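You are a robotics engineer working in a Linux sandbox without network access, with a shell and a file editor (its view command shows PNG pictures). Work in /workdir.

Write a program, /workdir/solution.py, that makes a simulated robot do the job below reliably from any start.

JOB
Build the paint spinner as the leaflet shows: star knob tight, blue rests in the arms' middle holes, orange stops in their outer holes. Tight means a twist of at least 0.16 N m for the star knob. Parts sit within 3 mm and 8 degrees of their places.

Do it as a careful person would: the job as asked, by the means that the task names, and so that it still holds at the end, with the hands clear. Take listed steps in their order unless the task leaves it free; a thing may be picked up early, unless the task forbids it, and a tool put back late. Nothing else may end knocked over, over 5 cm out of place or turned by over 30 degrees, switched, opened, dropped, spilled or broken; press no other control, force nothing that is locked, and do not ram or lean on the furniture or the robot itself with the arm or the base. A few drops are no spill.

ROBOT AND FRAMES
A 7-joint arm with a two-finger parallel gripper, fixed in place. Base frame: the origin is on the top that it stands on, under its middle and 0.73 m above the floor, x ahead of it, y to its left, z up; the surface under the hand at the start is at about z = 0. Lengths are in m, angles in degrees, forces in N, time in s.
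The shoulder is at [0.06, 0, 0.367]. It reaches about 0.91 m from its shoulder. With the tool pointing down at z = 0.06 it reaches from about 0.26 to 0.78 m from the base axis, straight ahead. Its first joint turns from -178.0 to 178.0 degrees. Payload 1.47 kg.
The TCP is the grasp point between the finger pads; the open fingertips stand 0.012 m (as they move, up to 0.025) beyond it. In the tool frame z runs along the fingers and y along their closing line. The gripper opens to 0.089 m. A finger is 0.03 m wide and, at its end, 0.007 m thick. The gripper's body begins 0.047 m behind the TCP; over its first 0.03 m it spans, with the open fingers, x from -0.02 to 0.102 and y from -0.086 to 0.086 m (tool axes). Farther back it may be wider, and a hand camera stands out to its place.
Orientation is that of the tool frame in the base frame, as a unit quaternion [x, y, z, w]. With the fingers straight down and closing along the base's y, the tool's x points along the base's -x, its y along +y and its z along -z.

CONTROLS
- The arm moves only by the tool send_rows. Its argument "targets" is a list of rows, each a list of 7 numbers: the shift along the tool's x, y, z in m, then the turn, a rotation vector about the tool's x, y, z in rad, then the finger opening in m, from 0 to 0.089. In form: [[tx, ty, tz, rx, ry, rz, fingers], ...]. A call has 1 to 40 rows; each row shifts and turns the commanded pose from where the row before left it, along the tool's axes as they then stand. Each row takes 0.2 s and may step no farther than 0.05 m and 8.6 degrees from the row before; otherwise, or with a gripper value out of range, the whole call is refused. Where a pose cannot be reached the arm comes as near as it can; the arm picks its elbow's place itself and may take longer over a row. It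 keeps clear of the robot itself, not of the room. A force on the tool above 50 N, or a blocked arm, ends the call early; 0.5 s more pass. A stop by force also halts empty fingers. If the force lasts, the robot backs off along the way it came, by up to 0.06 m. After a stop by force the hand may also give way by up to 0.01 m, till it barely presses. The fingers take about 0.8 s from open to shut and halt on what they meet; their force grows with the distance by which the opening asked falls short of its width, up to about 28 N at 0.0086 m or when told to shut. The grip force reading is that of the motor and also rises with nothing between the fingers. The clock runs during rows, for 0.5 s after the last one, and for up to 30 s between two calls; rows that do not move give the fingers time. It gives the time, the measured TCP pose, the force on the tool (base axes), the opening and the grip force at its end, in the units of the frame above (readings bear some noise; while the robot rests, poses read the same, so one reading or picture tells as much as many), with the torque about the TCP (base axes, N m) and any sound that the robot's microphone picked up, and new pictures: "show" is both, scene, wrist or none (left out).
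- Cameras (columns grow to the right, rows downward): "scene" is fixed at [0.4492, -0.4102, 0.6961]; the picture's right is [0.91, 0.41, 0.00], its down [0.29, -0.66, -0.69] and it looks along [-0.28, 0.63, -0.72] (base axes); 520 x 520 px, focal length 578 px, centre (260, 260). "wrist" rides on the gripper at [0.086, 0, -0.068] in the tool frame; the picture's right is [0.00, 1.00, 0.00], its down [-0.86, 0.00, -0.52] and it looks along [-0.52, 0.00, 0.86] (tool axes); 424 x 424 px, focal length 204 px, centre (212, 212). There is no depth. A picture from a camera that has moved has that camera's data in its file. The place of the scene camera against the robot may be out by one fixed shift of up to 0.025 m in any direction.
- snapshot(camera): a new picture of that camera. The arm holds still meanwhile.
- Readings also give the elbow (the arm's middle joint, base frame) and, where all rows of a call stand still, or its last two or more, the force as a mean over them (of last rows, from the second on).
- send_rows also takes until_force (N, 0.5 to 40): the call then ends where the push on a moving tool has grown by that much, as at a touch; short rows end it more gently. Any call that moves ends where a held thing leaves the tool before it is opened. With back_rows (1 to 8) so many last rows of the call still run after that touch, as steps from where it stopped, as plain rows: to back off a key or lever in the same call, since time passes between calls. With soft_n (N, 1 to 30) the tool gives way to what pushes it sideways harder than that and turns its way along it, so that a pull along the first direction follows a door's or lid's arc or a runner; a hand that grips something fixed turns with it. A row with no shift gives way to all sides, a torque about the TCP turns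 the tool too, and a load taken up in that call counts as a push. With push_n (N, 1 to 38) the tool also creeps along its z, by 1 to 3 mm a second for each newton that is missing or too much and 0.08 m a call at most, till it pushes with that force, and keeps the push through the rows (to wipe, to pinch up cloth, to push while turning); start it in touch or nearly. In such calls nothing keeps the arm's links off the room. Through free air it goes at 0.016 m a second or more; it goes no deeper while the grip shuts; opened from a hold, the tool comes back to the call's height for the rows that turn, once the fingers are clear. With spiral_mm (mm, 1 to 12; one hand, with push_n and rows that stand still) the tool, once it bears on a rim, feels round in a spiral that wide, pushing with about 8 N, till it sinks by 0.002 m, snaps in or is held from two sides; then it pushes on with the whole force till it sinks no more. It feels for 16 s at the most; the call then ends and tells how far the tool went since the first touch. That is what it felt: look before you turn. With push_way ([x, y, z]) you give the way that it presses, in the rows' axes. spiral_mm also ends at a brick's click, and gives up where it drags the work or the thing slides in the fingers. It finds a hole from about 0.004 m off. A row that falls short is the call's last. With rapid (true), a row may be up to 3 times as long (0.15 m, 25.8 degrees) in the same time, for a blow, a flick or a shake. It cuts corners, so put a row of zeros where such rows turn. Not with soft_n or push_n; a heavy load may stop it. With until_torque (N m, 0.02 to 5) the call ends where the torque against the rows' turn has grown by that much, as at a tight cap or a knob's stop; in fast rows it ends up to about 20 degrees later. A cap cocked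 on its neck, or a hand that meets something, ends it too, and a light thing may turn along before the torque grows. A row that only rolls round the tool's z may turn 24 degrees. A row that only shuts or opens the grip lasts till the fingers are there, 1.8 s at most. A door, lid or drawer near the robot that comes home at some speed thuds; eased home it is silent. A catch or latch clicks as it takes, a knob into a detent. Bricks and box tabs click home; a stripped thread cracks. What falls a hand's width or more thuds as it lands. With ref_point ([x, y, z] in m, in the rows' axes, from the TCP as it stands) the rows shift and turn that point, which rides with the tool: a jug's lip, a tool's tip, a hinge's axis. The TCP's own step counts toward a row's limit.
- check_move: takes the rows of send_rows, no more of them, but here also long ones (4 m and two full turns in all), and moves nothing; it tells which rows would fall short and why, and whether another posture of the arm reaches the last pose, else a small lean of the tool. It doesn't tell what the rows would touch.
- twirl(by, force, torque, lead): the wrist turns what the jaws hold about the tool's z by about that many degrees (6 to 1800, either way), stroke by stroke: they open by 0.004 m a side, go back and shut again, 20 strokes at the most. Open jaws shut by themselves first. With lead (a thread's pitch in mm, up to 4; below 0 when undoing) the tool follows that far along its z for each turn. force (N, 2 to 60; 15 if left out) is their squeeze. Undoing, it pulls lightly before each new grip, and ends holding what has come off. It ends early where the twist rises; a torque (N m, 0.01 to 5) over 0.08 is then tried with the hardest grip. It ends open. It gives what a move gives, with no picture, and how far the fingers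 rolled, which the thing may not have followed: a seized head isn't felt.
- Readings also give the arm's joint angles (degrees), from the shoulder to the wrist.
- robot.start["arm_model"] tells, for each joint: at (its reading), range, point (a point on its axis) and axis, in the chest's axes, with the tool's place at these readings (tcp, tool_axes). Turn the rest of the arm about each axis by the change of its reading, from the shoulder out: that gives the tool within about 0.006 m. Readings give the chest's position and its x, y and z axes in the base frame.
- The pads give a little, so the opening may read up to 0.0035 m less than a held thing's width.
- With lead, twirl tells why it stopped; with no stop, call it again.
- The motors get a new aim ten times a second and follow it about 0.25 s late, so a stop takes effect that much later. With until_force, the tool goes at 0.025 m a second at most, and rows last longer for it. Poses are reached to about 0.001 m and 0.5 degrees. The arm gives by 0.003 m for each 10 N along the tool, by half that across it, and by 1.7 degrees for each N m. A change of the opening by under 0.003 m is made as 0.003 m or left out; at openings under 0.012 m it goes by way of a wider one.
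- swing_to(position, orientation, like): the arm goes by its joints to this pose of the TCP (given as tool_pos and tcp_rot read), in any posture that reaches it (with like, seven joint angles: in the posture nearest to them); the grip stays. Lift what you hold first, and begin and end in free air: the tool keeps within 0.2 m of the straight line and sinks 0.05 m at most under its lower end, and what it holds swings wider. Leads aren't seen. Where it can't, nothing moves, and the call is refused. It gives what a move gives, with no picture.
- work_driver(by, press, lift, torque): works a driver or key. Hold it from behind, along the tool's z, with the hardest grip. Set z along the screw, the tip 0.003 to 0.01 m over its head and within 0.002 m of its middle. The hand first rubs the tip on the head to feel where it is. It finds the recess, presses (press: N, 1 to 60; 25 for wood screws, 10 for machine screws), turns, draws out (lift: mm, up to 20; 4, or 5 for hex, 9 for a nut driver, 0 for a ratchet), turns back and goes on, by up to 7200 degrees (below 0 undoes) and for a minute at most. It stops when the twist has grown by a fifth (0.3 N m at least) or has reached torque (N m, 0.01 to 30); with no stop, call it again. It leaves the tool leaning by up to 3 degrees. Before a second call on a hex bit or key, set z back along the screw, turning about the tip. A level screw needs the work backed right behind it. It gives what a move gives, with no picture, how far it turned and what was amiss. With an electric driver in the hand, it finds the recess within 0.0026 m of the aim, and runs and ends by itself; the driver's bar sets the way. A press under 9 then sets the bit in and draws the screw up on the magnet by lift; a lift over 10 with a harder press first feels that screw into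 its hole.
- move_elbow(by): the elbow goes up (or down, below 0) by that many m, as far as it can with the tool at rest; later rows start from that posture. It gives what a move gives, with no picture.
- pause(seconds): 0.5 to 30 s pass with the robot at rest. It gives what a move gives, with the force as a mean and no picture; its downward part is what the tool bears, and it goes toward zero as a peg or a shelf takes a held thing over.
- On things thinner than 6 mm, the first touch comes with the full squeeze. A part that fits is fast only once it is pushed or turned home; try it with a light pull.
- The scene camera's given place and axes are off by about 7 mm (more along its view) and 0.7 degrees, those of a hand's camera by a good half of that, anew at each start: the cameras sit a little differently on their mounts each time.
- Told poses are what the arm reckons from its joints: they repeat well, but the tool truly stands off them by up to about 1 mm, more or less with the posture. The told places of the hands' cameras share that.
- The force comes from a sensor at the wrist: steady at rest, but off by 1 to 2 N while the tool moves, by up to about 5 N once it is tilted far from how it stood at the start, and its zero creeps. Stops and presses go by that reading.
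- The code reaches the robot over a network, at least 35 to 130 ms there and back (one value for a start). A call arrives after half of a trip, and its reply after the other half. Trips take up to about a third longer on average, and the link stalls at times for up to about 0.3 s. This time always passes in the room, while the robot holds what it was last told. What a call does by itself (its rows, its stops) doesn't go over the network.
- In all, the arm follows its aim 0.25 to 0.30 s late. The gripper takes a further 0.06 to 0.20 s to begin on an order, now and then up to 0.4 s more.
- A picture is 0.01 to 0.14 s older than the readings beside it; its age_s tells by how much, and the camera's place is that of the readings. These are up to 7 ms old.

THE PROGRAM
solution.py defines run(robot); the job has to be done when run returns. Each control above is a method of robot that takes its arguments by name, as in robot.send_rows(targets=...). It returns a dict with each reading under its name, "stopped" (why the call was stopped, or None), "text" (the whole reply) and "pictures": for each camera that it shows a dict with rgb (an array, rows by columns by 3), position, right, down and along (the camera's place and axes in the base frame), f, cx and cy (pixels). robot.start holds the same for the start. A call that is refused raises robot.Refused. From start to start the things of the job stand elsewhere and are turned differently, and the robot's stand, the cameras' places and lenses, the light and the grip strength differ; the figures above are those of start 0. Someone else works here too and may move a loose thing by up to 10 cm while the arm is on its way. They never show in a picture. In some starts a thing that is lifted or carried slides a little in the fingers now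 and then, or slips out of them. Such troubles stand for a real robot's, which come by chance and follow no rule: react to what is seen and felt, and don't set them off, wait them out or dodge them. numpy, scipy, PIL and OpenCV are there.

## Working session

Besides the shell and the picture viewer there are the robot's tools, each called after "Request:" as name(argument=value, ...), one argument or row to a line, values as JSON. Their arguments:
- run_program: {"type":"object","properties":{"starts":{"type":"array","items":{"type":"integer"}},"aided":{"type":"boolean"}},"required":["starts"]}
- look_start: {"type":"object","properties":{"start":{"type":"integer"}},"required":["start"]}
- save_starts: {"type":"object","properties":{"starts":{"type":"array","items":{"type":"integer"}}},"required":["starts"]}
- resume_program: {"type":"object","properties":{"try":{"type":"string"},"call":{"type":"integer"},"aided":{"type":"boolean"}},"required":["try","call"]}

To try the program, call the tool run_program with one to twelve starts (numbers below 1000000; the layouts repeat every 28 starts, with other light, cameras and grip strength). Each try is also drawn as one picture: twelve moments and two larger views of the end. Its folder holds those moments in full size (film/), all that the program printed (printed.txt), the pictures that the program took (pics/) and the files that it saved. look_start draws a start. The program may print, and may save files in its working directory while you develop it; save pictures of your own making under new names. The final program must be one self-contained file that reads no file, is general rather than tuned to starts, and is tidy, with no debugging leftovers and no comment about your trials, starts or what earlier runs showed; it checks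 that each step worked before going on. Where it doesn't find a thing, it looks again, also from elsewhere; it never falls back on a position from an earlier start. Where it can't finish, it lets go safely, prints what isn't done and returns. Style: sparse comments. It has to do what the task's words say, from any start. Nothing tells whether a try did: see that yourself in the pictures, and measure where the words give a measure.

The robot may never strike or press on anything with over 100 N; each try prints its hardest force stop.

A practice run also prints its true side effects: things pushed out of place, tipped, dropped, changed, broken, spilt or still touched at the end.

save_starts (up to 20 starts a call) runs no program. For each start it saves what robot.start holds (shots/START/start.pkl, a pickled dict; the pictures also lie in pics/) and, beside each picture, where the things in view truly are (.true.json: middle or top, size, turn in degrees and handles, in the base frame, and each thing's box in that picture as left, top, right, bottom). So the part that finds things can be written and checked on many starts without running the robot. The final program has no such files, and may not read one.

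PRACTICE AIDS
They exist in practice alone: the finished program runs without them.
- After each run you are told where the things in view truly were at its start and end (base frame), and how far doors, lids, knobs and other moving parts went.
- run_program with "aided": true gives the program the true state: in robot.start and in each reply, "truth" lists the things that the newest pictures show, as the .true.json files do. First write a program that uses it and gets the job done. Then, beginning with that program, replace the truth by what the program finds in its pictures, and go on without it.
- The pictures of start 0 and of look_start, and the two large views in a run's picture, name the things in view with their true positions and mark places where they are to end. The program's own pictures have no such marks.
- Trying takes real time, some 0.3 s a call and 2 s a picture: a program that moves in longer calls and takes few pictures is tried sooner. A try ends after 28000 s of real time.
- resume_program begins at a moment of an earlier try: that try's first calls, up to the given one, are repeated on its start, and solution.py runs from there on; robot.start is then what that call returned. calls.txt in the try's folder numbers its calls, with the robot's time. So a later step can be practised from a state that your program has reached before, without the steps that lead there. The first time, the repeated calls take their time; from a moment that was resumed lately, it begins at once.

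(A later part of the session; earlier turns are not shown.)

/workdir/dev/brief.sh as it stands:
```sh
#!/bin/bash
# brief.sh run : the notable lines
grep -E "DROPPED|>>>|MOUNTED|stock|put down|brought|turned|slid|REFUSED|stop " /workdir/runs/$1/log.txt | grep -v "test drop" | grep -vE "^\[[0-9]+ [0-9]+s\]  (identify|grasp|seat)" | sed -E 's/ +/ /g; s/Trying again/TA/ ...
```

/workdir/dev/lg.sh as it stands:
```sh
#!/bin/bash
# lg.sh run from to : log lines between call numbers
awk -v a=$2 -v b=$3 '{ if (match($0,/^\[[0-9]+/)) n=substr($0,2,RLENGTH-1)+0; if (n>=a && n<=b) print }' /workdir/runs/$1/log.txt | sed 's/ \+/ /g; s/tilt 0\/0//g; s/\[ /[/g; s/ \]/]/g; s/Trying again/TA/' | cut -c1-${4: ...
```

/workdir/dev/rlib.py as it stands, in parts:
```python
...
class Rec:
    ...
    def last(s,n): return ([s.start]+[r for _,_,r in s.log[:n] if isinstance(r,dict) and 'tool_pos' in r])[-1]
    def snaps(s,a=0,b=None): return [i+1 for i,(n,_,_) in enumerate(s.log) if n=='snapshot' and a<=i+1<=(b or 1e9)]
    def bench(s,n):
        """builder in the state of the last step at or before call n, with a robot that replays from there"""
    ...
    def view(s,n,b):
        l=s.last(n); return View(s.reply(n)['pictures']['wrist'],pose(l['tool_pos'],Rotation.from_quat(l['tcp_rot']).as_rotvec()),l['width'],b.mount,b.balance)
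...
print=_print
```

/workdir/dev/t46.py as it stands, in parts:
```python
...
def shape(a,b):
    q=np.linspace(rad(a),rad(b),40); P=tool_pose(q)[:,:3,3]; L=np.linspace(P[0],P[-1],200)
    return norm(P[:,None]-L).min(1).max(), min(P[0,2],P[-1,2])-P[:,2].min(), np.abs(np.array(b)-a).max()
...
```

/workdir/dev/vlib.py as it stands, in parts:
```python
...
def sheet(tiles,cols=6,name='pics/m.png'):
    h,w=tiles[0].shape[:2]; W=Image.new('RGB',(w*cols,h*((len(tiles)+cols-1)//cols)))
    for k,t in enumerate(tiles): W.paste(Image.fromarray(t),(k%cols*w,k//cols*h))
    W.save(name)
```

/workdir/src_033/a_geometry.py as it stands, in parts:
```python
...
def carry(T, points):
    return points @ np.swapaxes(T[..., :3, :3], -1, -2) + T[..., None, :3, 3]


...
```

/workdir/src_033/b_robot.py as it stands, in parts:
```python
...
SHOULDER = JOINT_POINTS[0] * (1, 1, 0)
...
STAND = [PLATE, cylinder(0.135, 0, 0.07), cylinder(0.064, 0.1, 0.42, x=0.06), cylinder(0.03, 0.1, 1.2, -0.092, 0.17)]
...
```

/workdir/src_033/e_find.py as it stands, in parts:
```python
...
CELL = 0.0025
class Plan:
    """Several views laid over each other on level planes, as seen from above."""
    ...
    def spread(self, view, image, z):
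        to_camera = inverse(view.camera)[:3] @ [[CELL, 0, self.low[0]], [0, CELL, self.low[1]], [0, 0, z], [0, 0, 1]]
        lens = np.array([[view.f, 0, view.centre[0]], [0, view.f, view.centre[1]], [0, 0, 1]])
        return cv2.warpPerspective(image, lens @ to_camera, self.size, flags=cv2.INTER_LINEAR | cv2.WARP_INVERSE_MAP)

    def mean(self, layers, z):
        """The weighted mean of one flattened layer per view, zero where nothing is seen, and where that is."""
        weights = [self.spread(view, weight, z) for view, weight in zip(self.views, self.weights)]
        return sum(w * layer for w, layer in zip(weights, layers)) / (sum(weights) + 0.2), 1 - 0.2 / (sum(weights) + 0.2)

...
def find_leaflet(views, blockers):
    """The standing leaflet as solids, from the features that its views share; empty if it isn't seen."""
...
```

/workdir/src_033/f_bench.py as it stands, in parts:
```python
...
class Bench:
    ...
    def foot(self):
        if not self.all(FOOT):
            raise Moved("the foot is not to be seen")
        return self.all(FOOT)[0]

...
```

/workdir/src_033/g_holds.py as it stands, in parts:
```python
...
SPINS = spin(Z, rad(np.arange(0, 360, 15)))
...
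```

Request:
run_program(
  starts=[29,37,41,42,58,59],
  aided=true,
)

```text
start 29: the program ran to its end; ended at 1223 s after 753 calls; force stops 0; side effects: none; picture: runs/033_start29/film.png
truly, at the start (base frame, m): spinner foot middle [0.226, 0.184, 0.043], turned -45.0 degrees; spinner hub middle [0.079, 0.328, 0.024], turned -41.0 degrees; spinner arm middle [-0.008, 0.416, 0.015], turned 49.0 degrees; spinner arm middle [0.035, 0.379, 0.015], turned 49.0 degrees; blue canvas rest middle [0.303, -0.011, 0.027], turned -44.0 degrees; blue canvas rest middle [0.336, 0.023, 0.027], turned -44.0 degrees; blue canvas rest middle [0.37, 0.058, 0.027], turned -44.0 degrees; blue canvas rest middle [0.383, 0.126, 0.017], turned -47.0 degrees; orange canvas stop middle [0.339, -0.046, 0.034], turned -44.0 degrees; orange canvas stop middle [0.372, -0.012, 0.034], turned -44.0 degrees; orange canvas stop middle [0.406, 0.023, 0.034], turned -44.0 degrees; orange canvas stop middle [0.439, 0.057, 0.034], turned -44.0 degrees; star knob middle [0.162, 0.409, 0.02], turned 4.0 degrees; red tea towel middle [0.56, -0.097, 0.019], its own corners [[0.561, -0.046, 0.001], [0.475, -0.085, 0.024], [0.479, -0.14, 0.003], [0.655, -0.185, 0.001]], 33% lying open; peg board middle [0.371, 0.023, 0.011], turned -44.0 degrees
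truly, at the end (base frame, m): spinner foot middle [0.246, 0.221, 0.043], turned -45.0 degrees; spinner hub middle [0.246, 0.221, 0.052], turned -31.0 degrees; spinner arm middle [0.247, 0.221, 0.065], turned 59.0 degrees; spinner arm middle [0.247, 0.221, 0.065], turned 149.0 degrees; blue canvas rest middle [0.303, -0.011, 0.027], turned -44.0 degrees; blue canvas rest middle [0.336, 0.023, 0.027], turned -44.0 degrees; blue canvas rest middle [0.37, 0.058, 0.027], turned -44.0 degrees; blue canvas rest middle [0.383, 0.126, 0.017], turned -47.0 degrees; orange canvas stop middle [0.339, -0.046, 0.034], turned -44.0 degrees; orange canvas stop middle [0.372, -0.012, 0.034], turned -44.0 degrees; orange canvas stop middle [0.406, 0.023, 0.034], turned -44.0 degrees; orange canvas stop middle [0.439, 0.057, 0.034], turned -44.0 degrees; star knob middle [0.011, 0.372, 0.023], turned -36.0 degrees; spinner parts board middle [0.044, 0.372, 0.004], turned -41.0 degrees; yellow t-shirt middle [-0.054, 0.575, 0.031], its own corners (two of the hem, then the upper outer ends) [[-0.084, 0.589, 0.009], [-0.071, 0.566, 0.001], [-0.073, 0.472, 0.001], [-0.002, 0.664, 0.002]], the middle of its top edge [-0.011, 0.556, 0.002], 21% lying open
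Trying again: test drop
Trying again: no way to take the star knob
Not mounted: 1 star knob, 4 blue rest, 4 orange stop.
END calls 753 pictures 209

start 37: the program ran to its end; ended at 1258 s after 736 calls; force stops 0; side effects: sp arm0 was dropped, not set down; sp hub was dropped, not set down; picture: runs/033_start37/film.png
truly, at the start (base frame, m): spinner foot middle [0.226, 0.184, 0.043], turned -45.0 degrees; thrust bearing middle [0.136, 0.351, 0.013], turned 7.0 degrees; spinner hub middle [0.093, 0.303, 0.024], turned -43.0 degrees; spinner arm middle [0.004, 0.436, 0.014], turned -129.0 degrees; spinner arm middle [0.051, 0.356, 0.015], turned 47.0 degrees; blue canvas rest middle [0.278, -0.059, 0.017], turned 1.0 degrees; blue canvas rest middle [0.325, 0.025, 0.027], turned -49.0 degrees; blue canvas rest middle [0.361, 0.057, 0.027], turned -49.0 degrees; blue canvas rest middle [0.397, 0.088, 0.027], turned -49.0 degrees; orange canvas stop middle [0.321, -0.044, 0.034], turned -49.0 degrees; orange canvas stop middle [0.357, -0.012, 0.034], turned -49.0 degrees; orange canvas stop middle [0.394, 0.019, 0.034], turned -49.0 degrees; orange canvas stop middle [0.44, 0.078, 0.032], turned -129.0 degrees; star knob middle [0.184, 0.398, 0.02], turned -133.0 degrees; peg board middle [0.359, 0.022, 0.011], turned -49.0 degrees; red tea towel middle [0.56, -0.097, 0.019], its own corners [[0.561, -0.046, 0.001], [0.475, -0.085, 0.024], [0.479, -0.14, 0.003], [0.655, -0.185, 0.001]], 33% lying open
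truly, at the end (base frame, m): spinner foot middle [0.259, 0.216, 0.043], turned -45.0 degrees; spinner hub middle [0.258, 0.216, 0.052], turned -29.0 degrees; spinner arm middle [0.259, 0.216, 0.065], turned 151.0 degrees; spinner arm middle [0.259, 0.216, 0.065], turned 61.0 degrees; blue canvas rest middle [0.278, -0.059, 0.017], turned 1.0 degrees; blue canvas rest middle [0.325, 0.025, 0.027], turned -49.0 degrees; blue canvas rest middle [0.361, 0.057, 0.027], turned -49.0 degrees; blue canvas rest middle [0.397, 0.088, 0.027], turned -49.0 degrees; orange canvas stop middle [0.321, -0.044, 0.034], turned -49.0 degrees; orange canvas stop middle [0.357, -0.012, 0.034], turned -49.0 degrees; orange canvas stop middle [0.394, 0.019, 0.034], turned -49.0 degrees; orange canvas stop middle [0.44, 0.078, 0.032], turned -129.0 degrees; star knob middle [0.104, 0.427, 0.023], turned -96.0 degrees; spinner parts board middle [0.061, 0.347, 0.004], turned -44.0 degrees; yellow t-shirt middle [-0.039, 0.593, 0.03], its own corners (two of the hem, then the upper outer ends) [[-0.078, 0.588, 0.007], [-0.058, 0.569, 0.001], [-0.017, 0.519, 0.001], [-0.007, 0.676, 0.001]], the middle of its top edge [0.004, 0.582, 0.003], 20% lying open; spinner leaflet middle [0.42, 0.422, 0.133], turned -56.0 degrees
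Trying again: test drop
Trying again: no way to take the star knob
Not mounted: 1 star knob, 4 blue rest, 4 orange stop.
END calls 736 pictures 205

start 41: the program ran to its end; ended at 1163 s after 1006 calls; force stops 0; side effects: none; picture: runs/033_start41/film.png
truly, at the start (base frame, m): spinner foot middle [0.438, -0.028, 0.043], turned -45.0 degrees; thrust bearing middle [0.247, 0.052, 0.013], turned -45.0 degrees; spinner hub middle [0.317, 0.099, 0.024], turned -149.0 degrees; spinner arm middle [0.251, 0.253, 0.015], turned -139.0 degrees; spinner arm middle [0.261, 0.165, 0.015], turned 45.0 degrees; blue canvas rest middle [0.477, -0.218, 0.025], turned -112.0 degrees; blue canvas rest middle [0.542, -0.194, 0.027], turned -45.0 degrees; blue canvas rest middle [0.576, -0.16, 0.027], turned -45.0 degrees; blue canvas rest middle [0.585, -0.08, 0.014], turned -99.0 degrees; orange canvas stop middle [0.543, -0.263, 0.034], turned -45.0 degrees; orange canvas stop middle [0.577, -0.229, 0.034], turned -45.0 degrees; orange canvas stop middle [0.611, -0.195, 0.034], turned -45.0 degrees; orange canvas stop middle [0.645, -0.161, 0.034], turned -45.0 degrees; star knob middle [0.429, 0.225, 0.017], turned 137.0 degrees; peg board middle [0.576, -0.194, 0.011], turned -45.0 degrees; red tea towel middle [0.772, -0.309, 0.019], its own corners [[0.773, -0.258, 0.001], [0.687, -0.297, 0.024], [0.691, -0.352, 0.003], [0.867, -0.397, 0.001]], 33% lying open
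truly, at the end (base frame, m): spinner foot middle [0.497, 0.027, 0.043], turned -49.0 degrees; spinner hub middle [0.497, 0.027, 0.052], turned -86.0 degrees; spinner arm middle [0.497, 0.027, 0.065], turned -176.0 degrees; spinner arm middle [0.497, 0.027, 0.065], turned -86.0 degrees; blue canvas rest middle [0.477, -0.218, 0.025], turned -112.0 degrees; blue canvas rest middle [0.542, -0.194, 0.027], turned -45.0 degrees; blue canvas rest middle [0.576, -0.16, 0.027], turned -45.0 degrees; blue canvas rest middle [0.215, -0.212, 0.011], turned -135.0 degrees; orange canvas stop middle [0.543, -0.263, 0.034], turned -45.0 degrees; orange canvas stop middle [0.577, -0.229, 0.034], turned -45.0 degrees; orange canvas stop middle [0.611, -0.195, 0.034], turned -45.0 degrees; orange canvas stop middle [0.645, -0.161, 0.034], turned -45.0 degrees; star knob middle [0.497, 0.027, 0.085], turned 142.0 degrees; peg board middle [0.576, -0.194, 0.011], turned -45.0 degrees
Trying again: test drop
Trying again: no way to bring the blue rest to its seat
Trying again: no way to put the blue rest down
Not mounted: 4 blue rest, 4 orange stop.
END calls 1006 pictures 149

start 42: the program ran to its end; ended at 888 s after 509 calls; force stops 9, the hardest at 50 N; side effects: none; picture: runs/033_start42/film.png
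truly, at the start (base frame, m): spinner foot middle [0.226, 0.184, 0.043], turned -45.0 degrees; thrust bearing middle [0.181, 0.445, 0.011], turned 157.0 degrees; spinner hub middle [0.07, 0.334, 0.024], turned -44.0 degrees; spinner arm middle [-0.011, 0.427, 0.015], turned 46.0 degrees; spinner arm middle [0.029, 0.388, 0.015], turned 46.0 degrees; blue canvas rest middle [0.243, -0.023, 0.017], turned -94.0 degrees; blue canvas rest middle [0.33, 0.018, 0.027], turned -45.0 degrees; blue canvas rest middle [0.445, 0.004, 0.017], turned -78.0 degrees; blue canvas rest middle [0.397, 0.086, 0.027], turned -45.0 degrees; orange canvas stop middle [0.331, -0.051, 0.034], turned -45.0 degrees; orange canvas stop middle [0.365, -0.017, 0.034], turned -45.0 degrees; orange canvas stop middle [0.399, 0.017, 0.034], turned -45.0 degrees; orange canvas stop middle [0.455, 0.091, 0.01], turned -48.0 degrees; star knob middle [0.134, 0.398, 0.02], turned -44.0 degrees; spinner leaflet middle [0.477, 0.33, 0.133], turned -55.0 degrees
truly, at the end (base frame, m): spinner foot middle [0.257, 0.214, 0.043], turned -46.0 degrees; spinner hub middle [0.257, 0.214, 0.052], turned -120.0 degrees; spinner arm middle [0.257, 0.214, 0.065], turned 60.0 degrees; spinner arm middle [0.253, 0.246, 0.07], turned -19.0 degrees; blue canvas rest middle [0.243, -0.023, 0.017], turned -94.0 degrees; blue canvas rest middle [0.33, 0.018, 0.027], turned -45.0 degrees; blue canvas rest middle [0.445, 0.004, 0.017], turned -78.0 degrees; blue canvas rest middle [0.397, 0.086, 0.027], turned -45.0 degrees; orange canvas stop middle [0.331, -0.051, 0.034], turned -45.0 degrees; orange canvas stop middle [0.365, -0.017, 0.034], turned -45.0 degrees; orange canvas stop middle [0.399, 0.017, 0.034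], turned -45.0 degrees; orange canvas stop middle [0.455, 0.091, 0.01], turned -48.0 degrees; star knob middle [0.134, 0.398, 0.02], turned -44.0 degrees; yellow t-shirt middle [-0.054, 0.575, 0.031], its own corners (two of the hem, then the upper outer ends) [[-0.084, 0.589, 0.009], [-0.071, 0.566, 0.001], [-0.073, 0.472, 0.001], [-0.002, 0.664, 0.002]], the middle of its top edge [-0.011, 0.556, 0.002], 21% lying open
Trying again: test drop
Trying again: the hub has shifted
Trying again: the hub is not where it was
Trying again: a arm is missing
Trying again: the arm is not where it was
Trying again: the arm stopped on its way: the force on the tool passed its limit at 50 N (the readings are from after the stop); the commanded pose is now the measured one
Trying again: the arm stopped on its way: None
Not mounted: 1 arm, 1 star knob, 4 blue rest, 4 orange stop.
END calls 509 pictures 173

start 58: the program ran to its end; ended at 2282 s after 1148 calls; force stops 0; side effects: none; picture: runs/033_start58/film.png
truly, at the start (base frame, m): spinner foot middle [0.226, 0.184, 0.043], turned -45.0 degrees; thrust bearing middle [0.023, 0.27, 0.013], turned -55.0 degrees; spinner hub middle [0.111, 0.316, 0.024], turned -22.0 degrees; spinner arm middle [0.024, 0.425, 0.015], turned 35.0 degrees; spinner arm middle [0.056, 0.379, 0.015], turned 35.0 degrees; blue canvas rest middle [0.252, -0.025, 0.017], turned 80.0 degrees; blue canvas rest middle [0.33, 0.018, 0.027], turned -45.0 degrees; blue canvas rest middle [0.363, 0.052, 0.027], turned -45.0 degrees; blue canvas rest middle [0.361, 0.108, 0.017], turned 159.0 degrees; orange canvas stop middle [0.331, -0.051, 0.034], turned -45.0 degrees; orange canvas stop middle [0.365, -0.017, 0.034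], turned -45.0 degrees; orange canvas stop middle [0.399, 0.017, 0.034], turned -45.0 degrees; orange canvas stop middle [0.457, 0.11, 0.008], turned 135.0 degrees; star knob middle [0.216, 0.376, 0.02], turned -70.0 degrees; peg board middle [0.364, 0.018, 0.011], turned -45.0 degrees; red tea towel middle [0.56, -0.097, 0.019], its own corners [[0.561, -0.046, 0.001], [0.475, -0.085, 0.024], [0.479, -0.14, 0.003], [0.655, -0.185, 0.001]], 33% lying open
truly, at the end (base frame, m): spinner foot middle [0.245, 0.219, 0.043], turned -44.0 degrees; spinner hub middle [0.245, 0.219, 0.052], turned 65.0 degrees; spinner arm middle [0.245, 0.219, 0.065], turned -114.0 degrees; spinner arm middle [0.233, 0.258, 0.07], turned -12.0 degrees; blue canvas rest middle [0.252, -0.025, 0.017], turned 80.0 degrees; blue canvas rest middle [0.33, 0.018, 0.027], turned -45.0 degrees; blue canvas rest middle [0.363, 0.052, 0.027], turned -45.0 degrees; blue canvas rest middle [0.361, 0.108, 0.017], turned 159.0 degrees; orange canvas stop middle [0.331, -0.051, 0.034], turned -45.0 degrees; orange canvas stop middle [0.365, -0.017, 0.034], turned -45.0 degrees; orange canvas stop middle [0.399, 0.017, 0.034], turned -45.0 degrees; orange canvas stop middle [0.457, 0.11, 0.008], turned 135.0 degrees; star knob middle [0.199, 0.386, 0.02], turned -85.0 degrees; peg board middle [0.364, 0.018, 0.011], turned -45.0 degrees; spinner leaflet middle [0.385, 0.43, 0.133], turned -46.0 degrees; spinner parts board middle [0.063, 0.369, 0.004], turned -55.0 degrees
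Trying again: test drop
Trying again: no way to stand the arm on its end
Trying again: a arm is missing
Trying again: the arm is not where it was
Not mounted: 1 arm, 1 star knob, 4 blue rest, 4 orange stop.
END calls 1148 pictures 437

start 59: the program ran to its end; ended at 1969 s after 1201 calls; force stops 0; side effects: sp arm0 was dropped, not set down; sp hub was dropped, not set down; picture: runs/033_start59/film.png
truly, at the start (base frame, m): spinner foot middle [0.29, -0.43, 0.043], turned -90.0 degrees; thrust bearing middle [0.217, -0.221, 0.013], turned -94.0 degrees; spinner hub middle [0.297, -0.224, 0.024], turned -94.0 degrees; spinner arm middle [0.316, -0.102, 0.015], turned -4.0 degrees; spinner arm middle [0.312, -0.158, 0.015], turned -4.0 degrees; blue canvas rest middle [0.087, -0.602, 0.011], turned 84.0 degrees; blue canvas rest middle [0.25, -0.609, 0.027], turned -97.0 degrees; blue canvas rest middle [0.298, -0.615, 0.027], turned -97.0 degrees; blue canvas rest middle [0.346, -0.621, 0.027], turned -97.0 degrees; orange canvas stop middle [0.196, -0.653, 0.034], turned -97.0 degrees; orange canvas stop middle [0.244, -0.659, 0.034], turned -97.0 degrees; orange canvas stop middle [0.292, -0.665, 0.034], turned -97.0 degrees; orange canvas stop middle [0.408, -0.615, 0.008], turned -92.0 degrees; star knob middle [0.404, -0.268, 0.02], turned 59.0 degrees; peg board middle [0.271, -0.637, 0.011], turned -97.0 degrees; spinner parts board middle [0.311, -0.17, 0.004], turned -94.0 degrees
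truly, at the end (base frame, m): spinner foot middle [0.29, -0.43, 0.043], turned -90.0 degrees; spinner hub middle [0.29, -0.43, 0.052], turned -24.0 degrees; spinner arm middle [0.29, -0.43, 0.065], turned 155.0 degrees; spinner arm middle [0.29, -0.43, 0.065], turned -115.0 degrees; blue canvas rest middle [0.218, -0.397, 0.077], turned -127.0 degrees; blue canvas rest middle [0.324, -0.357, 0.077], turned -142.0 degrees; blue canvas rest middle [0.257, -0.502, 0.077], turned -138.0 degrees; blue canvas rest middle [0.363, -0.463, 0.077], turned -57.0 degrees; orange canvas stop middle [0.39, -0.476, 0.084], turned -64.0 degrees; orange canvas stop middle [0.336, -0.329, 0.084], turned -144.0 degrees; orange canvas stop middle [0.191, -0.385, 0.084], turned -66.0 degrees; orange canvas stop middle [0.244, -0.529, 0.084], turned 103.0 degrees; star knob middle [0.29, -0.43, 0.085], turned 180.0 degrees; spinner parts board middle [0.311, -0.17, 0.004], turned -94.0 degrees; spinner leaflet middle [0.581, -0.348, 0.133], turned -87.0 degrees; peg board middle [0.271, -0.636, 0.011], turned -97.0 degrees
Trying again: test drop
Trying again: the arm does not go in
The paint spinner is built.
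END calls 1201 pictures 229
```

```bash
cd /workdir; for s in 29 37 41 42 58; do echo "== $s"; dev/brief.sh 033_start$s 70; done
```

```text
== 29
32 stock {};50 slid [23. 39.8 0. ] 0;71 DROPPED bearing [156. 252.9 141.5];98 stock {};135 M bearing;152 DROPPED hub [231.3 235.8 170.2];181 stock {}; REFUSED swing_to it found no way there; nothing moved;208 put down; REFUSED swing_to it found no way there; nothing moved;247 M hub;280 M arm;296 DROPPED arm [204.9 239.7 178.9];323 stock {};350 put down;366 DROPPED arm [205.8 245.3 178.3];393 stock {};419 put down;419 brought out arm;455 M arm;474 DROPPED knob [246.2 220.5 186.4];503 stock {}; REFUSED swing_to it found no way there; nothing moved;529 put down;TA: no way to take the knob; REFUSED swing_to it found no way there; nothing moved;TA: no way to take the knob; REFUSED swing_to it found no way there; nothing moved;TA: no way to take the knob; REFUSED swing_to it found no way there; nothing moved;TA: no way to take the knob; REFUSED swing_to it found no way there; nothing moved;TA: no way to take the knob; REFUSED swing_to it found no way there; nothing moved;TA: no way to take the knob; REFUSED swing_to it found no way there; nothing moved;TA: no way to take the knob; REFUSED swing_to it found no way there; nothing moved;TA: no way to take the knob; REFUSED swing_to it found no way there; nothing moved;TA: no way to take the knob; REFUSED swing_to it found no way there; nothing moved;TA: no way to take the knob; REFUSED swing_to it found no way there; nothing moved;TA: no way to take the knob; REFUSED swing_to it found no way there; nothing moved;TA: no way to take the knob; REFUSED swing_to it found no way there; nothing moved;TA: no way to take the knob; REFUSED swing_to it found no way there; nothing moved;TA: no way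 to take the knob; REFUSED swing_to it found no way there; nothing moved;TA: no way to take the knob; REFUSED swing_to it found no way there; nothing moved;TA: no way to take the knob; REFUSED swing_to it found no way there; nothing moved;TA: no way to take the knob; REFUSED swing_to it found no way there; nothing moved;TA: no way to take the knob; REFUSED swing_to it found no way there; nothing moved;TA: no way to take the knob; REFUSED swing_to it found no way there; nothing moved;TA: no way to take the knob; REFUSED swing_to it found no way there; nothing moved;TA: no way to take the knob; REFUSED swing_to it found no way there; nothing moved;TA: no way to take the knob; REFUSED swing_to it found no way there; nothing moved;TA: no way to take the knob; REFUSED swing_to it found no way there; nothing moved;TA: no way to take the knob; REFUSED swing_to it found no way there; nothing moved;TA: no way to take the knob;Not mounted: 1 knob, 4 rest, 4 stop.;END calls 753 pictures 209;
== 37
32 stock {};49 slid [32.5 32.5 0. ] 0;69 DROPPED bearing [258.3 216.1 178.1];96 stock {};113 DROPPED hub [258.1 216. 177.6];142 stock {};170 put down;212 M hub;232 DROPPED arm [210.7 234.8 174.7];259 stock {};285 turned over [0.1, -0.1, -0.4];321 M arm;350 put down;369 DROPPED arm [130.3 301.3 240.5];396 stock {};433 M arm;455 DROPPED knob [240.9 280. 162.6];484 stock {};511 put down;4x  REFUSED swing_to it found no way there; nothing moved;TA: no way to take the knob; REFUSED swing_to it found no way there; nothing moved;TA: no way to take the knob; REFUSED swing_to it found no way there; nothing moved;TA: no way to take the knob; REFUSED swing_to it found no way there; nothing moved;TA: no way to take the knob; REFUSED swing_to it found no way there; nothing moved;TA: no way to take the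 knob; REFUSED swing_to it found no way there; nothing moved;TA: no way to take the knob; REFUSED swing_to it found no way there; nothing moved;TA: no way to take the knob; REFUSED swing_to it found no way there; nothing moved;TA: no way to take the knob; REFUSED swing_to it found no way there; nothing moved;TA: no way to take the knob; REFUSED swing_to it found no way there; nothing moved;TA: no way to take the knob; REFUSED swing_to it found no way there; nothing moved;TA: no way to take the knob; REFUSED swing_to it found no way there; nothing moved;TA: no way to take the knob; REFUSED swing_to it found no way there; nothing moved;TA: no way to take the knob; REFUSED swing_to it found no way there; nothing moved;TA: no way to take the knob; REFUSED swing_to it found no way there; nothing moved;TA: no way to take the knob; REFUSED swing_to it found no way there; nothing moved;TA: no way to take the knob; REFUSED swing_to it found no way there; nothing moved;TA: no way to take the knob; REFUSED swing_to it found no way there; nothing moved;TA: no way to take the knob; REFUSED swing_to it found no way there; nothing moved;TA: no way to take the knob; REFUSED swing_to it found no way there; nothing moved;TA: no way to take the knob; REFUSED swing_to it found no way there; nothing moved;TA: no way to take the knob; REFUSED swing_to it found no way there; nothing moved;TA: no way to take the knob; REFUSED swing_to it found no way there; nothing moved;TA: no way to take the knob; REFUSED swing_to it found no way there; nothing moved;TA: no way to take the knob; REFUSED swing_to it found no way there; nothing moved;TA: no way to take the knob;Not mounted: 1 knob, 4 rest, 4 stop.;END calls 736 pictures 205;
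== 41
31 stock {};47 DROPPED bearing [439.1 -28.5 182.4];73 stock {};115 M bearing;131 DROPPED hub [456. 50.8 154.3];160 stock {};193 M hub;226 M arm;245 DROPPED arm [399.7 74.5 145.6];272 stock {};292 DROPPED arm [497.5 -19.8 178. ];318 stock {};353 M arm;375 DROPPED knob [471.6 169.9 186.8];404 stock {};436 put down; stop 466 twirl the twist at the wrist rose to the torque asked fo [0.;473 M knob;500 put down; REFUSED swing_to it found no way there; nothing moved;522 DROPPED rest [496.8 -75.3 161.5];548 stock {};18x  REFUSED swing_to it found no way there; nothing moved;TA: no way to bring the rest to its seat;16x  REFUSED swing_to it found no way there; nothing moved;TA: no way to put the rest down;16x  REFUSED swing_to it found no way there; nothing moved;TA: no way to put the rest down;16x  REFUSED swing_to it found no way there; nothing moved;TA: no way to put the rest down;16x  REFUSED swing_to it found no way there; nothing moved;TA: no way to put the rest down;16x  REFUSED swing_to it found no way there; nothing moved;TA: no way to put the rest down;16x  REFUSED swing_to it found no way there; nothing moved;TA: no way to put the rest down;16x  REFUSED swing_to it found no way there; nothing moved;TA: no way to put the rest down;16x  REFUSED swing_to it found no way there; nothing moved;TA: no way to put the rest down;16x  REFUSED swing_to it found no way there; nothing moved;TA: no way to put the rest down;16x  REFUSED swing_to it found no way there; nothing moved;TA: no way to put the rest down;16x  REFUSED swing_to it found no way there; nothing moved;TA: no way to put the rest down;16x  REFUSED swing_to it found no way there; nothing moved;TA: no way to put the rest down;16x  REFUSED swing_to it found no way there; nothing moved;TA: no way to put the rest down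;16x  REFUSED swing_to it found no way there; nothing moved;TA: no way to put the rest down;16x  REFUSED swing_to it found no way there; nothing moved;TA: no way to put the rest down;16x  REFUSED swing_to it found no way there; nothing moved;TA: no way to put the rest down;16x  REFUSED swing_to it found no way there; nothing moved;TA: no way to put the rest down;16x  REFUSED swing_to it found no way there; nothing moved;TA: no way to put the rest down;16x  REFUSED swing_to it found no way there; nothing moved;TA: no way to put the rest down;16x  REFUSED swing_to it found no way there; nothing moved;TA: no way to put the rest down;16x  REFUSED swing_to it found no way there; nothing moved;TA: no way to put the rest down;16x  REFUSED swing_to it found no way there; nothing moved;TA: no way to put the rest down;16x  REFUSED swing_to it found no way there; nothing moved;TA: no way to put the rest down;16x  REFUSED swing_to it found no way there; nothing moved;Not mounted: 4 rest, 4 stop.;END calls 1006 pictures 149;
== 42
32 stock {};50 slid [32.5 32.5 0. ] 0;73 DROPPED bearing [249. 311.3 175.1];100 stock {};134 M bearing;TA: the hub has shifted;TA: the hub is not where it was;174 stock {};194 DROPPED hub [199.1 281.2 148.9];221 stock {};257 M hub;295 M arm;311 DROPPED arm [217.1 236.2 178.3];338 stock {'arm': 1};TA: a arm is missing;363 stock {};TA: the arm is not where it was;393 stock {};TA: the arm is not where it was;420 stock {'arm': 1};TA: a arm is missing;445 stock {}; stop 449 swing_to the force on the tool passed its limit at 50 N (th ;TA: the arm stopped on its way: the force on the tool passed its limit; stop 452 swing_to the force on the tool passed its limit at 50 N (th ;TA: the arm stopped on its way: the force on the tool passed its limit; stop 455 swing_to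 the force on the tool passed its limit at 50 N (th ;TA: the arm stopped on its way: the force on the tool passed its limit; stop 458 swing_to the force on the tool passed its limit at 50 N (th ;TA: the arm stopped on its way: the force on the tool passed its limit; stop 461 swing_to the force on the tool passed its limit at 50 N (th ;TA: the arm stopped on its way: the force on the tool passed its limit; stop 464 swing_to the force on the tool passed its limit at 50 N (th ;TA: the arm stopped on its way: the force on the tool passed its limit; stop 469 swing_to the force on the tool passed its limit at 50 N (th ;TA: the arm stopped on its way: the force on the tool passed its limit;11x TA: the arm stopped on its way: None; stop 503 swing_to the force on the tool passed its limit at 50 N (th ;TA: the arm stopped on its way: the force on the tool passed its limit;TA: the arm stopped on its way: None; stop 507 swing_to the force on the tool passed its limit at 50 N (th ;TA: the arm stopped on its way: the force on the tool passed its limit;Not mounted: 1 arm, 1 knob, 4 rest, 4 stop.;END calls 509 pictures 173;
== 58
34 stock {};54 slid [23. 39.8 0. ] 0;75 DROPPED bearing [244.5 217.6 178.7];102 stock {};136 M bearing;156 DROPPED hub [214.2 248.3 157.9];185 stock {}; REFUSED swing_to it found no way there; nothing moved;217 put down;254 M hub;271 DROPPED arm [225.7 177.2 178.6];298 stock {};321 turned over [0.0, 0.7, 0.3]; REFUSED swing_to it found no way there; nothing moved;TA: no way to stand the arm on its end;355 put down;383 put down;383 brought out arm;421 M arm;437 DROPPED arm [195.2 240.6 181. ];464 stock {'arm': 1};TA: a arm is missing;489 stock {};TA: the arm is not where it was;519 stock {};TA: the arm is not where it was;546 stock {'arm': 1};TA: a arm is missing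;571 stock {};TA: the arm is not where it was;602 stock {};TA: the arm is not where it was;631 stock {};TA: the arm is not where it was;662 stock {};TA: the arm is not where it was;694 stock {};TA: the arm is not where it was;721 stock {'arm': 1};TA: a arm is missing;746 stock {};TA: the arm is not where it was;776 stock {};TA: the arm is not where it was;805 stock {'arm': 1};TA: a arm is missing;830 stock {};TA: the arm is not where it was;860 stock {};TA: the arm is not where it was;887 stock {};TA: the arm is not where it was;916 stock {};TA: the arm is not where it was;948 stock {};TA: the arm is not where it was;975 stock {'arm': 1};TA: a arm is missing;1000 stock {};TA: the arm is not where it was;1031 stock {};TA: the arm is not where it was;1058 stock {'arm': 1};TA: a arm is missing;1083 stock {};TA: the arm is not where it was;1115 stock {};TA: the arm is not where it was;1146 stock {'arm': 1};TA: a arm is missing;Not mounted: 1 arm, 1 knob, 4 rest, 4 stop.;END calls 1148 pictures 437;
```

```bash
cd /workdir && dev/lg.sh 033_start42 311 470 | grep -v inspected | head -40; export OMP_NUM_THREADS=1; python3 - <<'E'
exec(open('dev/rlib.py').read())
np.set_printoptions(precision=0)
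r=Rec('033_start42')
for n in list(range(444,472))+[502,503,504,505]:
    name,k,rep=r.log[n-1]
    if name=='swing_to' and isinstance(rep,dict): print(n,np.array(k['position'])*1000,np.array(k['like']),'->',np.array(rep['tool_pos'])*1000,np.array(rep['joint angles']),rep['contact_force'],bool(rep['stopped']))
    else: print(n,name)
E
```

```text
[311 510s] DROPPED arm [217.1 236.2 178.3]
>>> TA: test drop
[329 527s] spinner 7 True err [-0.6 -0.4 0.8] |err [-0.2 -0.7 0.9] tilt 1/0 yaw -0.4
[334 538s] spinner 2 True err [-1.1 -1.1 0.3] |err [-0.6 -1.1 0.2]  yaw -0.3
[338 546s] spinner 4 True err [-1.3 -0.8 0.5] |err [-0.6 -1. 0.5]  yaw -0.3
[338 546s] stock {'arm': 1} leaflet 3 cloths 7
>>> TA: a arm is missing
[354 571s] spinner 8 True err [-0.2 -0.2 0.9] |err [0.3 -0.5 1.]  yaw -0.4
[359 585s] spinner 2 True err [-1. -1.1 0.2] |err [-0.6 -1. 0.4]  yaw -0.3
[363 593s] spinner 4 True err [-1.2 -0.9 0.4] |err [-0.6 -1. 0.5] tilt 1/0 yaw -0.3
[363 593s] stock {} leaflet 3 cloths 7
[368 613s] identify arm 2 0.27 err [-239.8 580.8 -69.1] tilt 67/149 yaw 63.3 true [253. 246. 70.]
[370 622s] identify arm 3 0.18 err [-235.4 578.3 -57.5] tilt 68/149 yaw 64.1 true [253. 246. 70.]
>>> TA: the arm is not where it was
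[384 643s] spinner 7 True err [-0.5 -0.3 0.8] |err [-0.3 -0.7 0.8] tilt 1/0 yaw -0.3
[389 657s] spinner 2 True err [-1.1 -0.9 0.3] |err [-0.7 -0.9 0.2]  yaw -0.3
[393 665s] spinner 4 True err [-1.2 -0.7 0.3] |err [-0.7 -0.8 0.2] tilt 1/0 yaw -0.3
[393 665s] stock {} leaflet 3 cloths 6
[397 681s] identify arm 2 0.10 err [-112.7 40.2 -44.4] tilt 180/149 yaw -3.8 true [253. 246. 70.]
>>> TA: the arm is not where it was
[411 700s] spinner 7 True err [-0.2 -0.6 1.1] |err [0. -0.8 1.4]  yaw -0.4
[416 711s] spinner 2 True err [-0.9 -0.8 0.4] |err [-0.6 -0.8 0.6]  yaw -0.2
[420 720s] spinner 4 True err [-1.1 -0.7 0.4] |err [-0.6 -0.7 0.5] tilt 1/0 yaw -0.2
[420 720s] stock {'arm': 1} leaflet 3 cloths 7
>>> TA: a arm is missing
[436 746s] spinner 8 True err [-0.2 -0.5 0.9] |err [0.4 -0.7 1.1] tilt 1/0 yaw -0.4
[441 761s] spinner 2 True err [-1. -0.7 0.1] |err [-0.6 -0.6 0.4]  yaw -0.3
[445 769s] spinner 4 True err [-1.2 -0.6 0.3] |err [-0.6 -0.7 0.5] tilt 1/0 yaw -0.3
[445 769s] stock {} leaflet 3 cloths 6
 stop 449 swing_to the force on the tool passed its limit at 50 N (th [-1.1, -0.2, -0.2] [0.2015, 0.7697, 0.1317]
>>> TA: the arm stopped on its way: the force on the tool passed its limit at 50 N (the readings are from after the stop); the commanded pose is now the measured one
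 stop 452 swing_to the force on the tool passed its limit at 50 N (th [-0.7, 0.1, -0.1] [0.1956, 0.7639, 0.1252]
>>> TA: the arm stopped on its way: the force on the tool passed its limit at 50 N (the readings are from after the stop); the commanded pose is now the measured one
 stop 455 swing_to the force on the tool passed its limit at 50 N (th [-0.5, 0.2, 0.3] [0.2018, 0.7684, 0.1318]
>>> TA: the arm stopped on its way: the force on the tool passed its limit at 50 N (the readings are from after the stop); the commanded pose is now the measured one
 stop 458 swing_to the force on the tool passed its limit at 50 N (th [-1.7, -2.5, 0.6] [0.1987, 0.7675, 0.1303]
>>> TA: the arm stopped on its way: the force on the tool passed its limit at 50 N (the readings are from after the stop); the commanded pose is now the measured one
 stop 461 swing_to the force on the tool passed its limit at 50 N (th [-1.1, -1.3, 0.9] [0.1971, 0.7674, 0.1303]
>>> TA: the arm stopped on its way: the force on the tool passed its limit at 50 N (the readings are from after the stop); the commanded pose is now the measured one
 stop 464 swing_to the force on the tool passed its limit at 50 N (th [-0.6, 0.5, -0.1] [0.2095, 0.7669, 0.1297]
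444 [314. 171. 175.] [ 27.  -8.  -1. 153.  20.  46.  43.] -> [314. 170. 176.] [ 29.  -8.  -3. 154.  20.  46.  43.] [-0.7, 0.5, -0.1] False
445 snapshot
446 [110. 638. 239.] [ 87.  26.  -2. 105.  -3.  30.   9.] -> [108. 639. 239.] [ 86.  26.  -0. 105.  -4.  30.  10.] [-0.6, 1.1, -0.2] False
447 [118. 738. 119.] [87. 56. -1. 74. -3. 30.  9.] -> [117. 738. 118.] [86. 56.  0. 74. -5. 30. 10.] [-0.9, -0.3, -0.2] False
448 snapshot
449 [213. 765. 128.] [ 76.  71.   2.  42.   6.  51. 154.] -> [202. 770. 132.] [ 80.  70.  -2.  46.   8.  48. 149.] [-1.1, -0.2, -0.2] True
450 [118. 738. 119.] [87. 56. -1. 74. -3. 30.  9.] -> [117. 738. 119.] [86. 56. -0. 74. -4. 30. 10.] [-0.8, 0.7, -0.2] False
451 snapshot
452 [213. 765. 128.] [ 76.  71.   2.  42.   6.  51. 154.] -> [196. 764. 125.] [ 78.  68.   1.  49.   4.  46. 125.] [-0.7, 0.1, -0.1] True
453 [118. 738. 119.] [87. 56. -1. 74. -3. 30.  9.] -> [118. 738. 119.] [86. 56. -0. 74. -4. 30. 10.] [-0.3, 0.3, -0.2] False
454 snapshot
455 [213. 765. 128.] [ 76.  71.   2.  42.   6.  51. 154.] -> [202. 768. 132.] [ 79.  69.   0.  47.   6.  46. 148.] [-0.5, 0.2, 0.3] True
456 [118. 738. 119.] [87. 56. -1. 74. -3. 30.  9.] -> [118. 738. 118.] [86. 56. -0. 74. -4. 30. 10.] [-0.7, 0.5, -0.6] False
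457 snapshot
458 [213. 765. 128.] [ 76.  71.   2.  42.   6.  51. 154.] -> [199. 768. 130.] [ 79.  69.   0.  47.   6.  47. 143.] [-1.7, -2.5, 0.6] True
459 [118. 738. 119.] [87. 56. -1. 74. -3. 30.  9.] -> [118. 738. 119.] [86. 56. -0. 74. -4. 30.  9.] [-0.3, 0.1, 0.0] False
460 snapshot
461 [213. 765. 128.] [ 76.  71.   2.  42.   6.  51. 154.] -> [197. 767. 130.] [ 79.  69.   1.  47.   5.  47. 141.] [-1.1, -1.3, 0.9] True
462 [118. 738. 119.] [87. 56. -1. 74. -3. 30.  9.] -> [117. 738. 118.] [86. 56. -0. 74. -3. 30.  9.] [-0.6, 0.2, -0.5] False
463 snapshot
464 [213. 765. 128.] [ 76.  71.   2.  42.   6.  51. 154.] -> [210. 767. 130.] [ 78.  70.  -1.  46.   7.  48. 154.] [-0.6, 0.5, -0.1] True
465 [118. 738. 119.] [87. 56. -1. 74. -3. 30.  9.] -> [117. 738. 119.] [86. 56. -0. 74. -4. 30. 10.] [-0.5, 0.2, -0.6] False
466 snapshot
467 [213. 765. 128.] [ 76.  71.   2.  42.   6.  51. 154.] -> [208. 768. 130.] [ 79.  71.  -2.  44.  10.  49. 154.] [-9.3, -3.7, 3.1] False
468 snapshot
469 [268. 712. 173.] [ 79.  54.  -4.  67. -13.  43.  46.] -> [217. 754. 120.] [ 79.  65.  -3.  56.   7.  41. 145.] [-0.7, -0.2, -1.1] True
470 [119. 739. 117.] [87. 57. -1. 73. -3. 30.  9.] -> [120. 739. 116.] [86. 57. -0. 73. -4. 30.  9.] [0.0, 0.5, -0.5] False
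471 snapshot
502 [268. 712. 173.] [ 79.  54.  -4.  67. -13.  43.  46.] -> [252. 713. 166.] [ 82.  53.  -6.  71. -16.  40.  47.] [-19.8, -6.9, -6.4] False
503 [119. 739. 117.] [87. 57. -1. 73. -3. 30.  9.] -> [250. 718. 166.] [ 81.  52.  -5.  73. -14.  36.  42.] [-0.1, -0.2, -0.5] True
504 [119. 739. 117.] [87. 57. -1. 73. -3. 30.  9.] -> [120. 739. 117.] [86. 57. -0. 73. -4. 30.  9.] [0.0, 0.4, -0.5] False
505 snapshot
```

View /workdir/runs/033_start42/film.png

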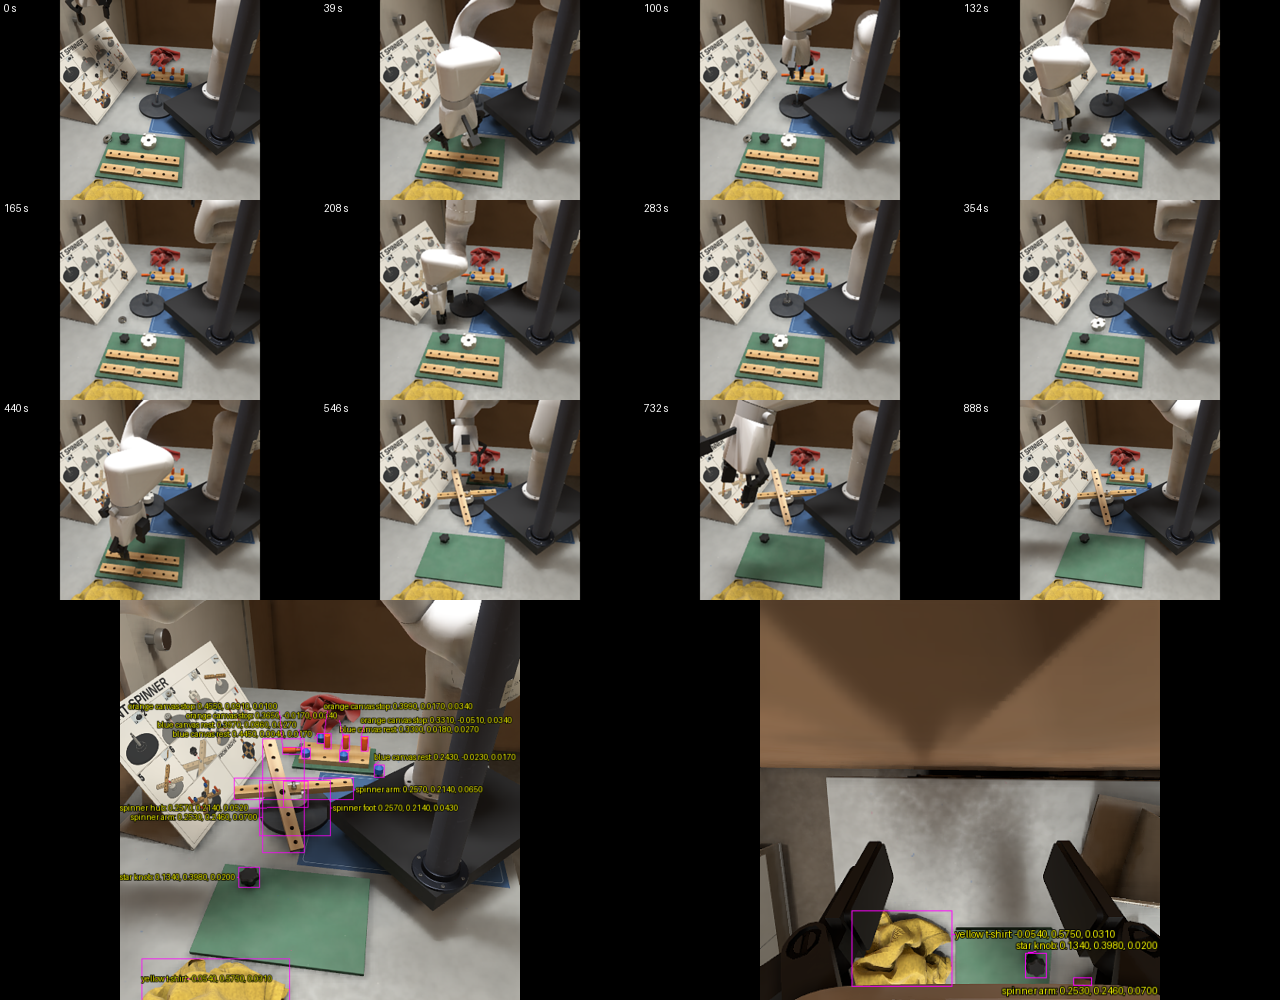

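```bash
cd /workdir && export OMP_NUM_THREADS=1 OPENBLAS_NUM_THREADS=1; cat > dev/t53.py <<'E'
exec(open('dev/rlib.py').read())
np.set_printoptions(precision=0)
names=sorted(os.path.basename(os.path.dirname(f)) for f in glob.glob('runs/0[23]*/rec.pkl'))
seen={}
for nm in names:
    if int(nm[:3])>=22: seen.setdefault(int(nm.split('start')[1])%28,nm)
tiles=[];feet={}
for s,nm in sorted(seen.items()):
    r=Rec(nm); ks=[k for k in sorted(r.states) if k>0]
    if not ks or 0 not in r.states: continue
    b=r.bench(ks[0]); key=tuple(np.round(b.foot.home[:2,3]*20).astype(int)); feet.setdefault(key,[]).append(s)
    if len(feet[key])>2: continue
    views=[r.view(n,b) for n in r.snaps(0,19)[:8]]; b.leaflet=find_leaflet(views,STAND)
    plan=Plan(views,STAND,(-0.6,-1.1),(1.2,1.1))
    im=np.ascontiguousarray(np.clip(np.dstack([plan.mean([plan.spread(v,v.fine[...,ch].copy(),0) for v in views],0)[0] for ch in range(3)]),0,255).astype('u1'))
    P=[carry(t.home,t.shape.points) for t in b.things]+[SHOULDER+0.3*SPINS[:,:3,0],carry(b.leaflet[0].T,np.array([[-0.16,y,0.025] for y in(-0.21,0.21)]))]
    P=np.concatenate(P)[:,:2]; H=P[ConvexHull(P).vertices]
    for m in (0,0.18):
        Q=(H[:,None]+m*SPINS[:,:2,0]).reshape(-1,2); cv2.polylines(im,[cv2.convexHull(np.int32((Q-plan.low)/CELL))],True,(255,0,255),2)
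    tiles.append(cv2.resize(im,None,fx=0.5,fy=0.5,interpolation=cv2.INTER_AREA))
print(feet); sheet(tiles,4)
for nm,a,c in (('033_start29',500,560),('033_start37',505,540),('033_start41',548,600)):
    r=Rec(nm); done=set()
    for n in range(a,c):
        name,k,rep=r.log[n-1]
        if isinstance(rep,str) and name=='swing_to' and tuple(np.round(k['like'],-1)) not in done:
            done.add(tuple(np.round(k['like'],-1))); l=r.last(n); print(nm,n,np.array(l['tool_pos'])*1000,np.array(l['joint angles']),'to',np.array(k['position'])*1000,np.array(k['like']))
E
python3 dev/t53.py
```

```text
{(np.int64(5), np.int64(4)): [0, 1, 4, 5, 6, 8, 10, 11, 12, 14, 17, 18, 19, 24, 25, 26, 27], (np.int64(4), np.int64(4)): [2, 9, 15, 21, 22], (np.int64(6), np.int64(-9)): [3, 20], (np.int64(6), np.int64(0)): [7], (np.int64(9), np.int64(-1)): [13], (np.int64(7), np.int64(6)): [16]}
033_start29 520 [239. 364.  89.] [ 106.   21.  -36.  150.   -4.    4. -120.] to [ 49. 418. 102.] [128.  40. -10. 118. -54.  71. 156.]
033_start29 546 [ 16. 367. 102.] [ 93.  11.   4. 150.  -2.  20. -39.] to [-105.  377.  118.] [140.  49.  -6.  98. -35.  91. 156.]
033_start29 555 [ 16. 366. 103.] [ 91.  10.   6. 150.  -3.  20. -39.] to [-37. 374.  88.] [137.  47.  -8. 109. -39.  81. 158.]
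033_start37 520 [ 71. 423. 249.] [ 78.   0.   3. 131.  21.  55.  64.] to [ 58. 426.  87.] [127.  45. -11. 114. -52.  72. 157.]
033_start37 522 [ 96. 424. 325.] [ 75.  -4.   1. 122.  18.  68.  65.] to [ 58. 426. 307.] [131.  15. -13. 119. -53.  90. 139.]
033_start37 535 [119. 424. 317.] [ 74.  -8.   8. 127.   1.  60. -83.] to [-12. 425. 118.] [131.  44.  -7. 108. -46.  81. 154.]
033_start41 567 [ 353. -376.  304.] [-64.   1.  -4. 160. -37. -45.  13.] to [532. -51. 172.] [-4. 36. -1. 92. -4. 82. -7.]
033_start41 568 [ 353. -376.  304.] [-64.   1.  -4. 160. -37. -45.  13.] to [ 224. -344.  388.] [-64. -18.   0. 125.   0.  74.  13.]
033_start41 571 [ 353. -376.  424.] [-50. -18. -24. 144. -86. -24.  63.] to [ 308. -290.  388.] [-50. -18.   0. 125.   0.  74.  63.]
033_start41 572 [ 353. -376.  424.] [-50. -18. -24. 144. -86. -24.  63.] to [575.  63. 172.] [ 23.  27.  -6. 110. -33.  55. -55.]
033_start41 576 [ 353. -377.  544.] [ -70.  -16.   -1.  113. -132.  -37.  121.] to [ 190. -358.  388.] [-70. -18.   0. 125.   0.  74. 121.]
033_start41 577 [ 353. -377.  544.] [ -70.  -16.   -1.  113. -132.  -37.  121.] to [579.   3. 172.] [-16.  27.   6. 110.  32.  56.  54.]
033_start41 580 [ 292. -297.  664.] [ -79.  -25.    2.   97. -142.  -59.  139.] to [ 427. -104.  388.] [-16. -18.   0. 125.   0.  74.  54.]
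033_start41 583 [ 293. -297.  783.] [ -84.   -2.   14.   44. -154.  -81.  160.] to [419.  -9. 172.] [-17.   4.   2. 143.  37.  51.  42.]
033_start41 584 [ 293. -297.  783.] [ -84.   -2.   14.   44. -154.  -81.  160.] to [  99. -379.  388.] [-84. -18.   0. 125.   0.  74. 160.]
033_start41 585 [ 293. -297.  783.] [ -84.   -2.   14.   44. -154.  -81.  160.] to [ 682. -123.  679.] [-30.   1.   6.  94. -96. -16.  59.]
033_start41 587 [ 293. -297.  783.] [ -84.   -2.   14.   44. -154.  -81.  160.] to [522. 108. 172.] [11. 36.  1. 93.  4. 82.  6.]
033_start41 590 [ 293. -297.  783.] [ -84.   -2.   14.   44. -154.  -81.  160.] to [734. -90. 731.] [-22.   8.   7.  84. -79.  -6.  78.]
033_start41 592 [ 293. -297.  783.] [ -84.   -2.   14.   44. -154.  -81.  160.] to [ 345. -145.  102.] [-23.  20.  -1. 133.  -5.  57.  -5.]
033_start41 594 [ 293. -297.  783.] [ -84.   -2.   14.   44. -154.  -81.  160.] to [ 337. -159.  102.] [-34.  20.   1. 133.   6.  56.   7.]
033_start41 596 [ 293. -297.  783.] [ -84.   -2.   14.   44. -154.  -81.  160.] to [ 740. -135.  704.] [-28.  11.   8.  85. -73. -11.  85.]
033_start41 598 [ 293. -297.  783.] [ -84.   -2.   14.   44. -154.  -81.  160.] to [730. -25. 714.] [-17.   6.   6.  87. -84.  -9.  71.]
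```

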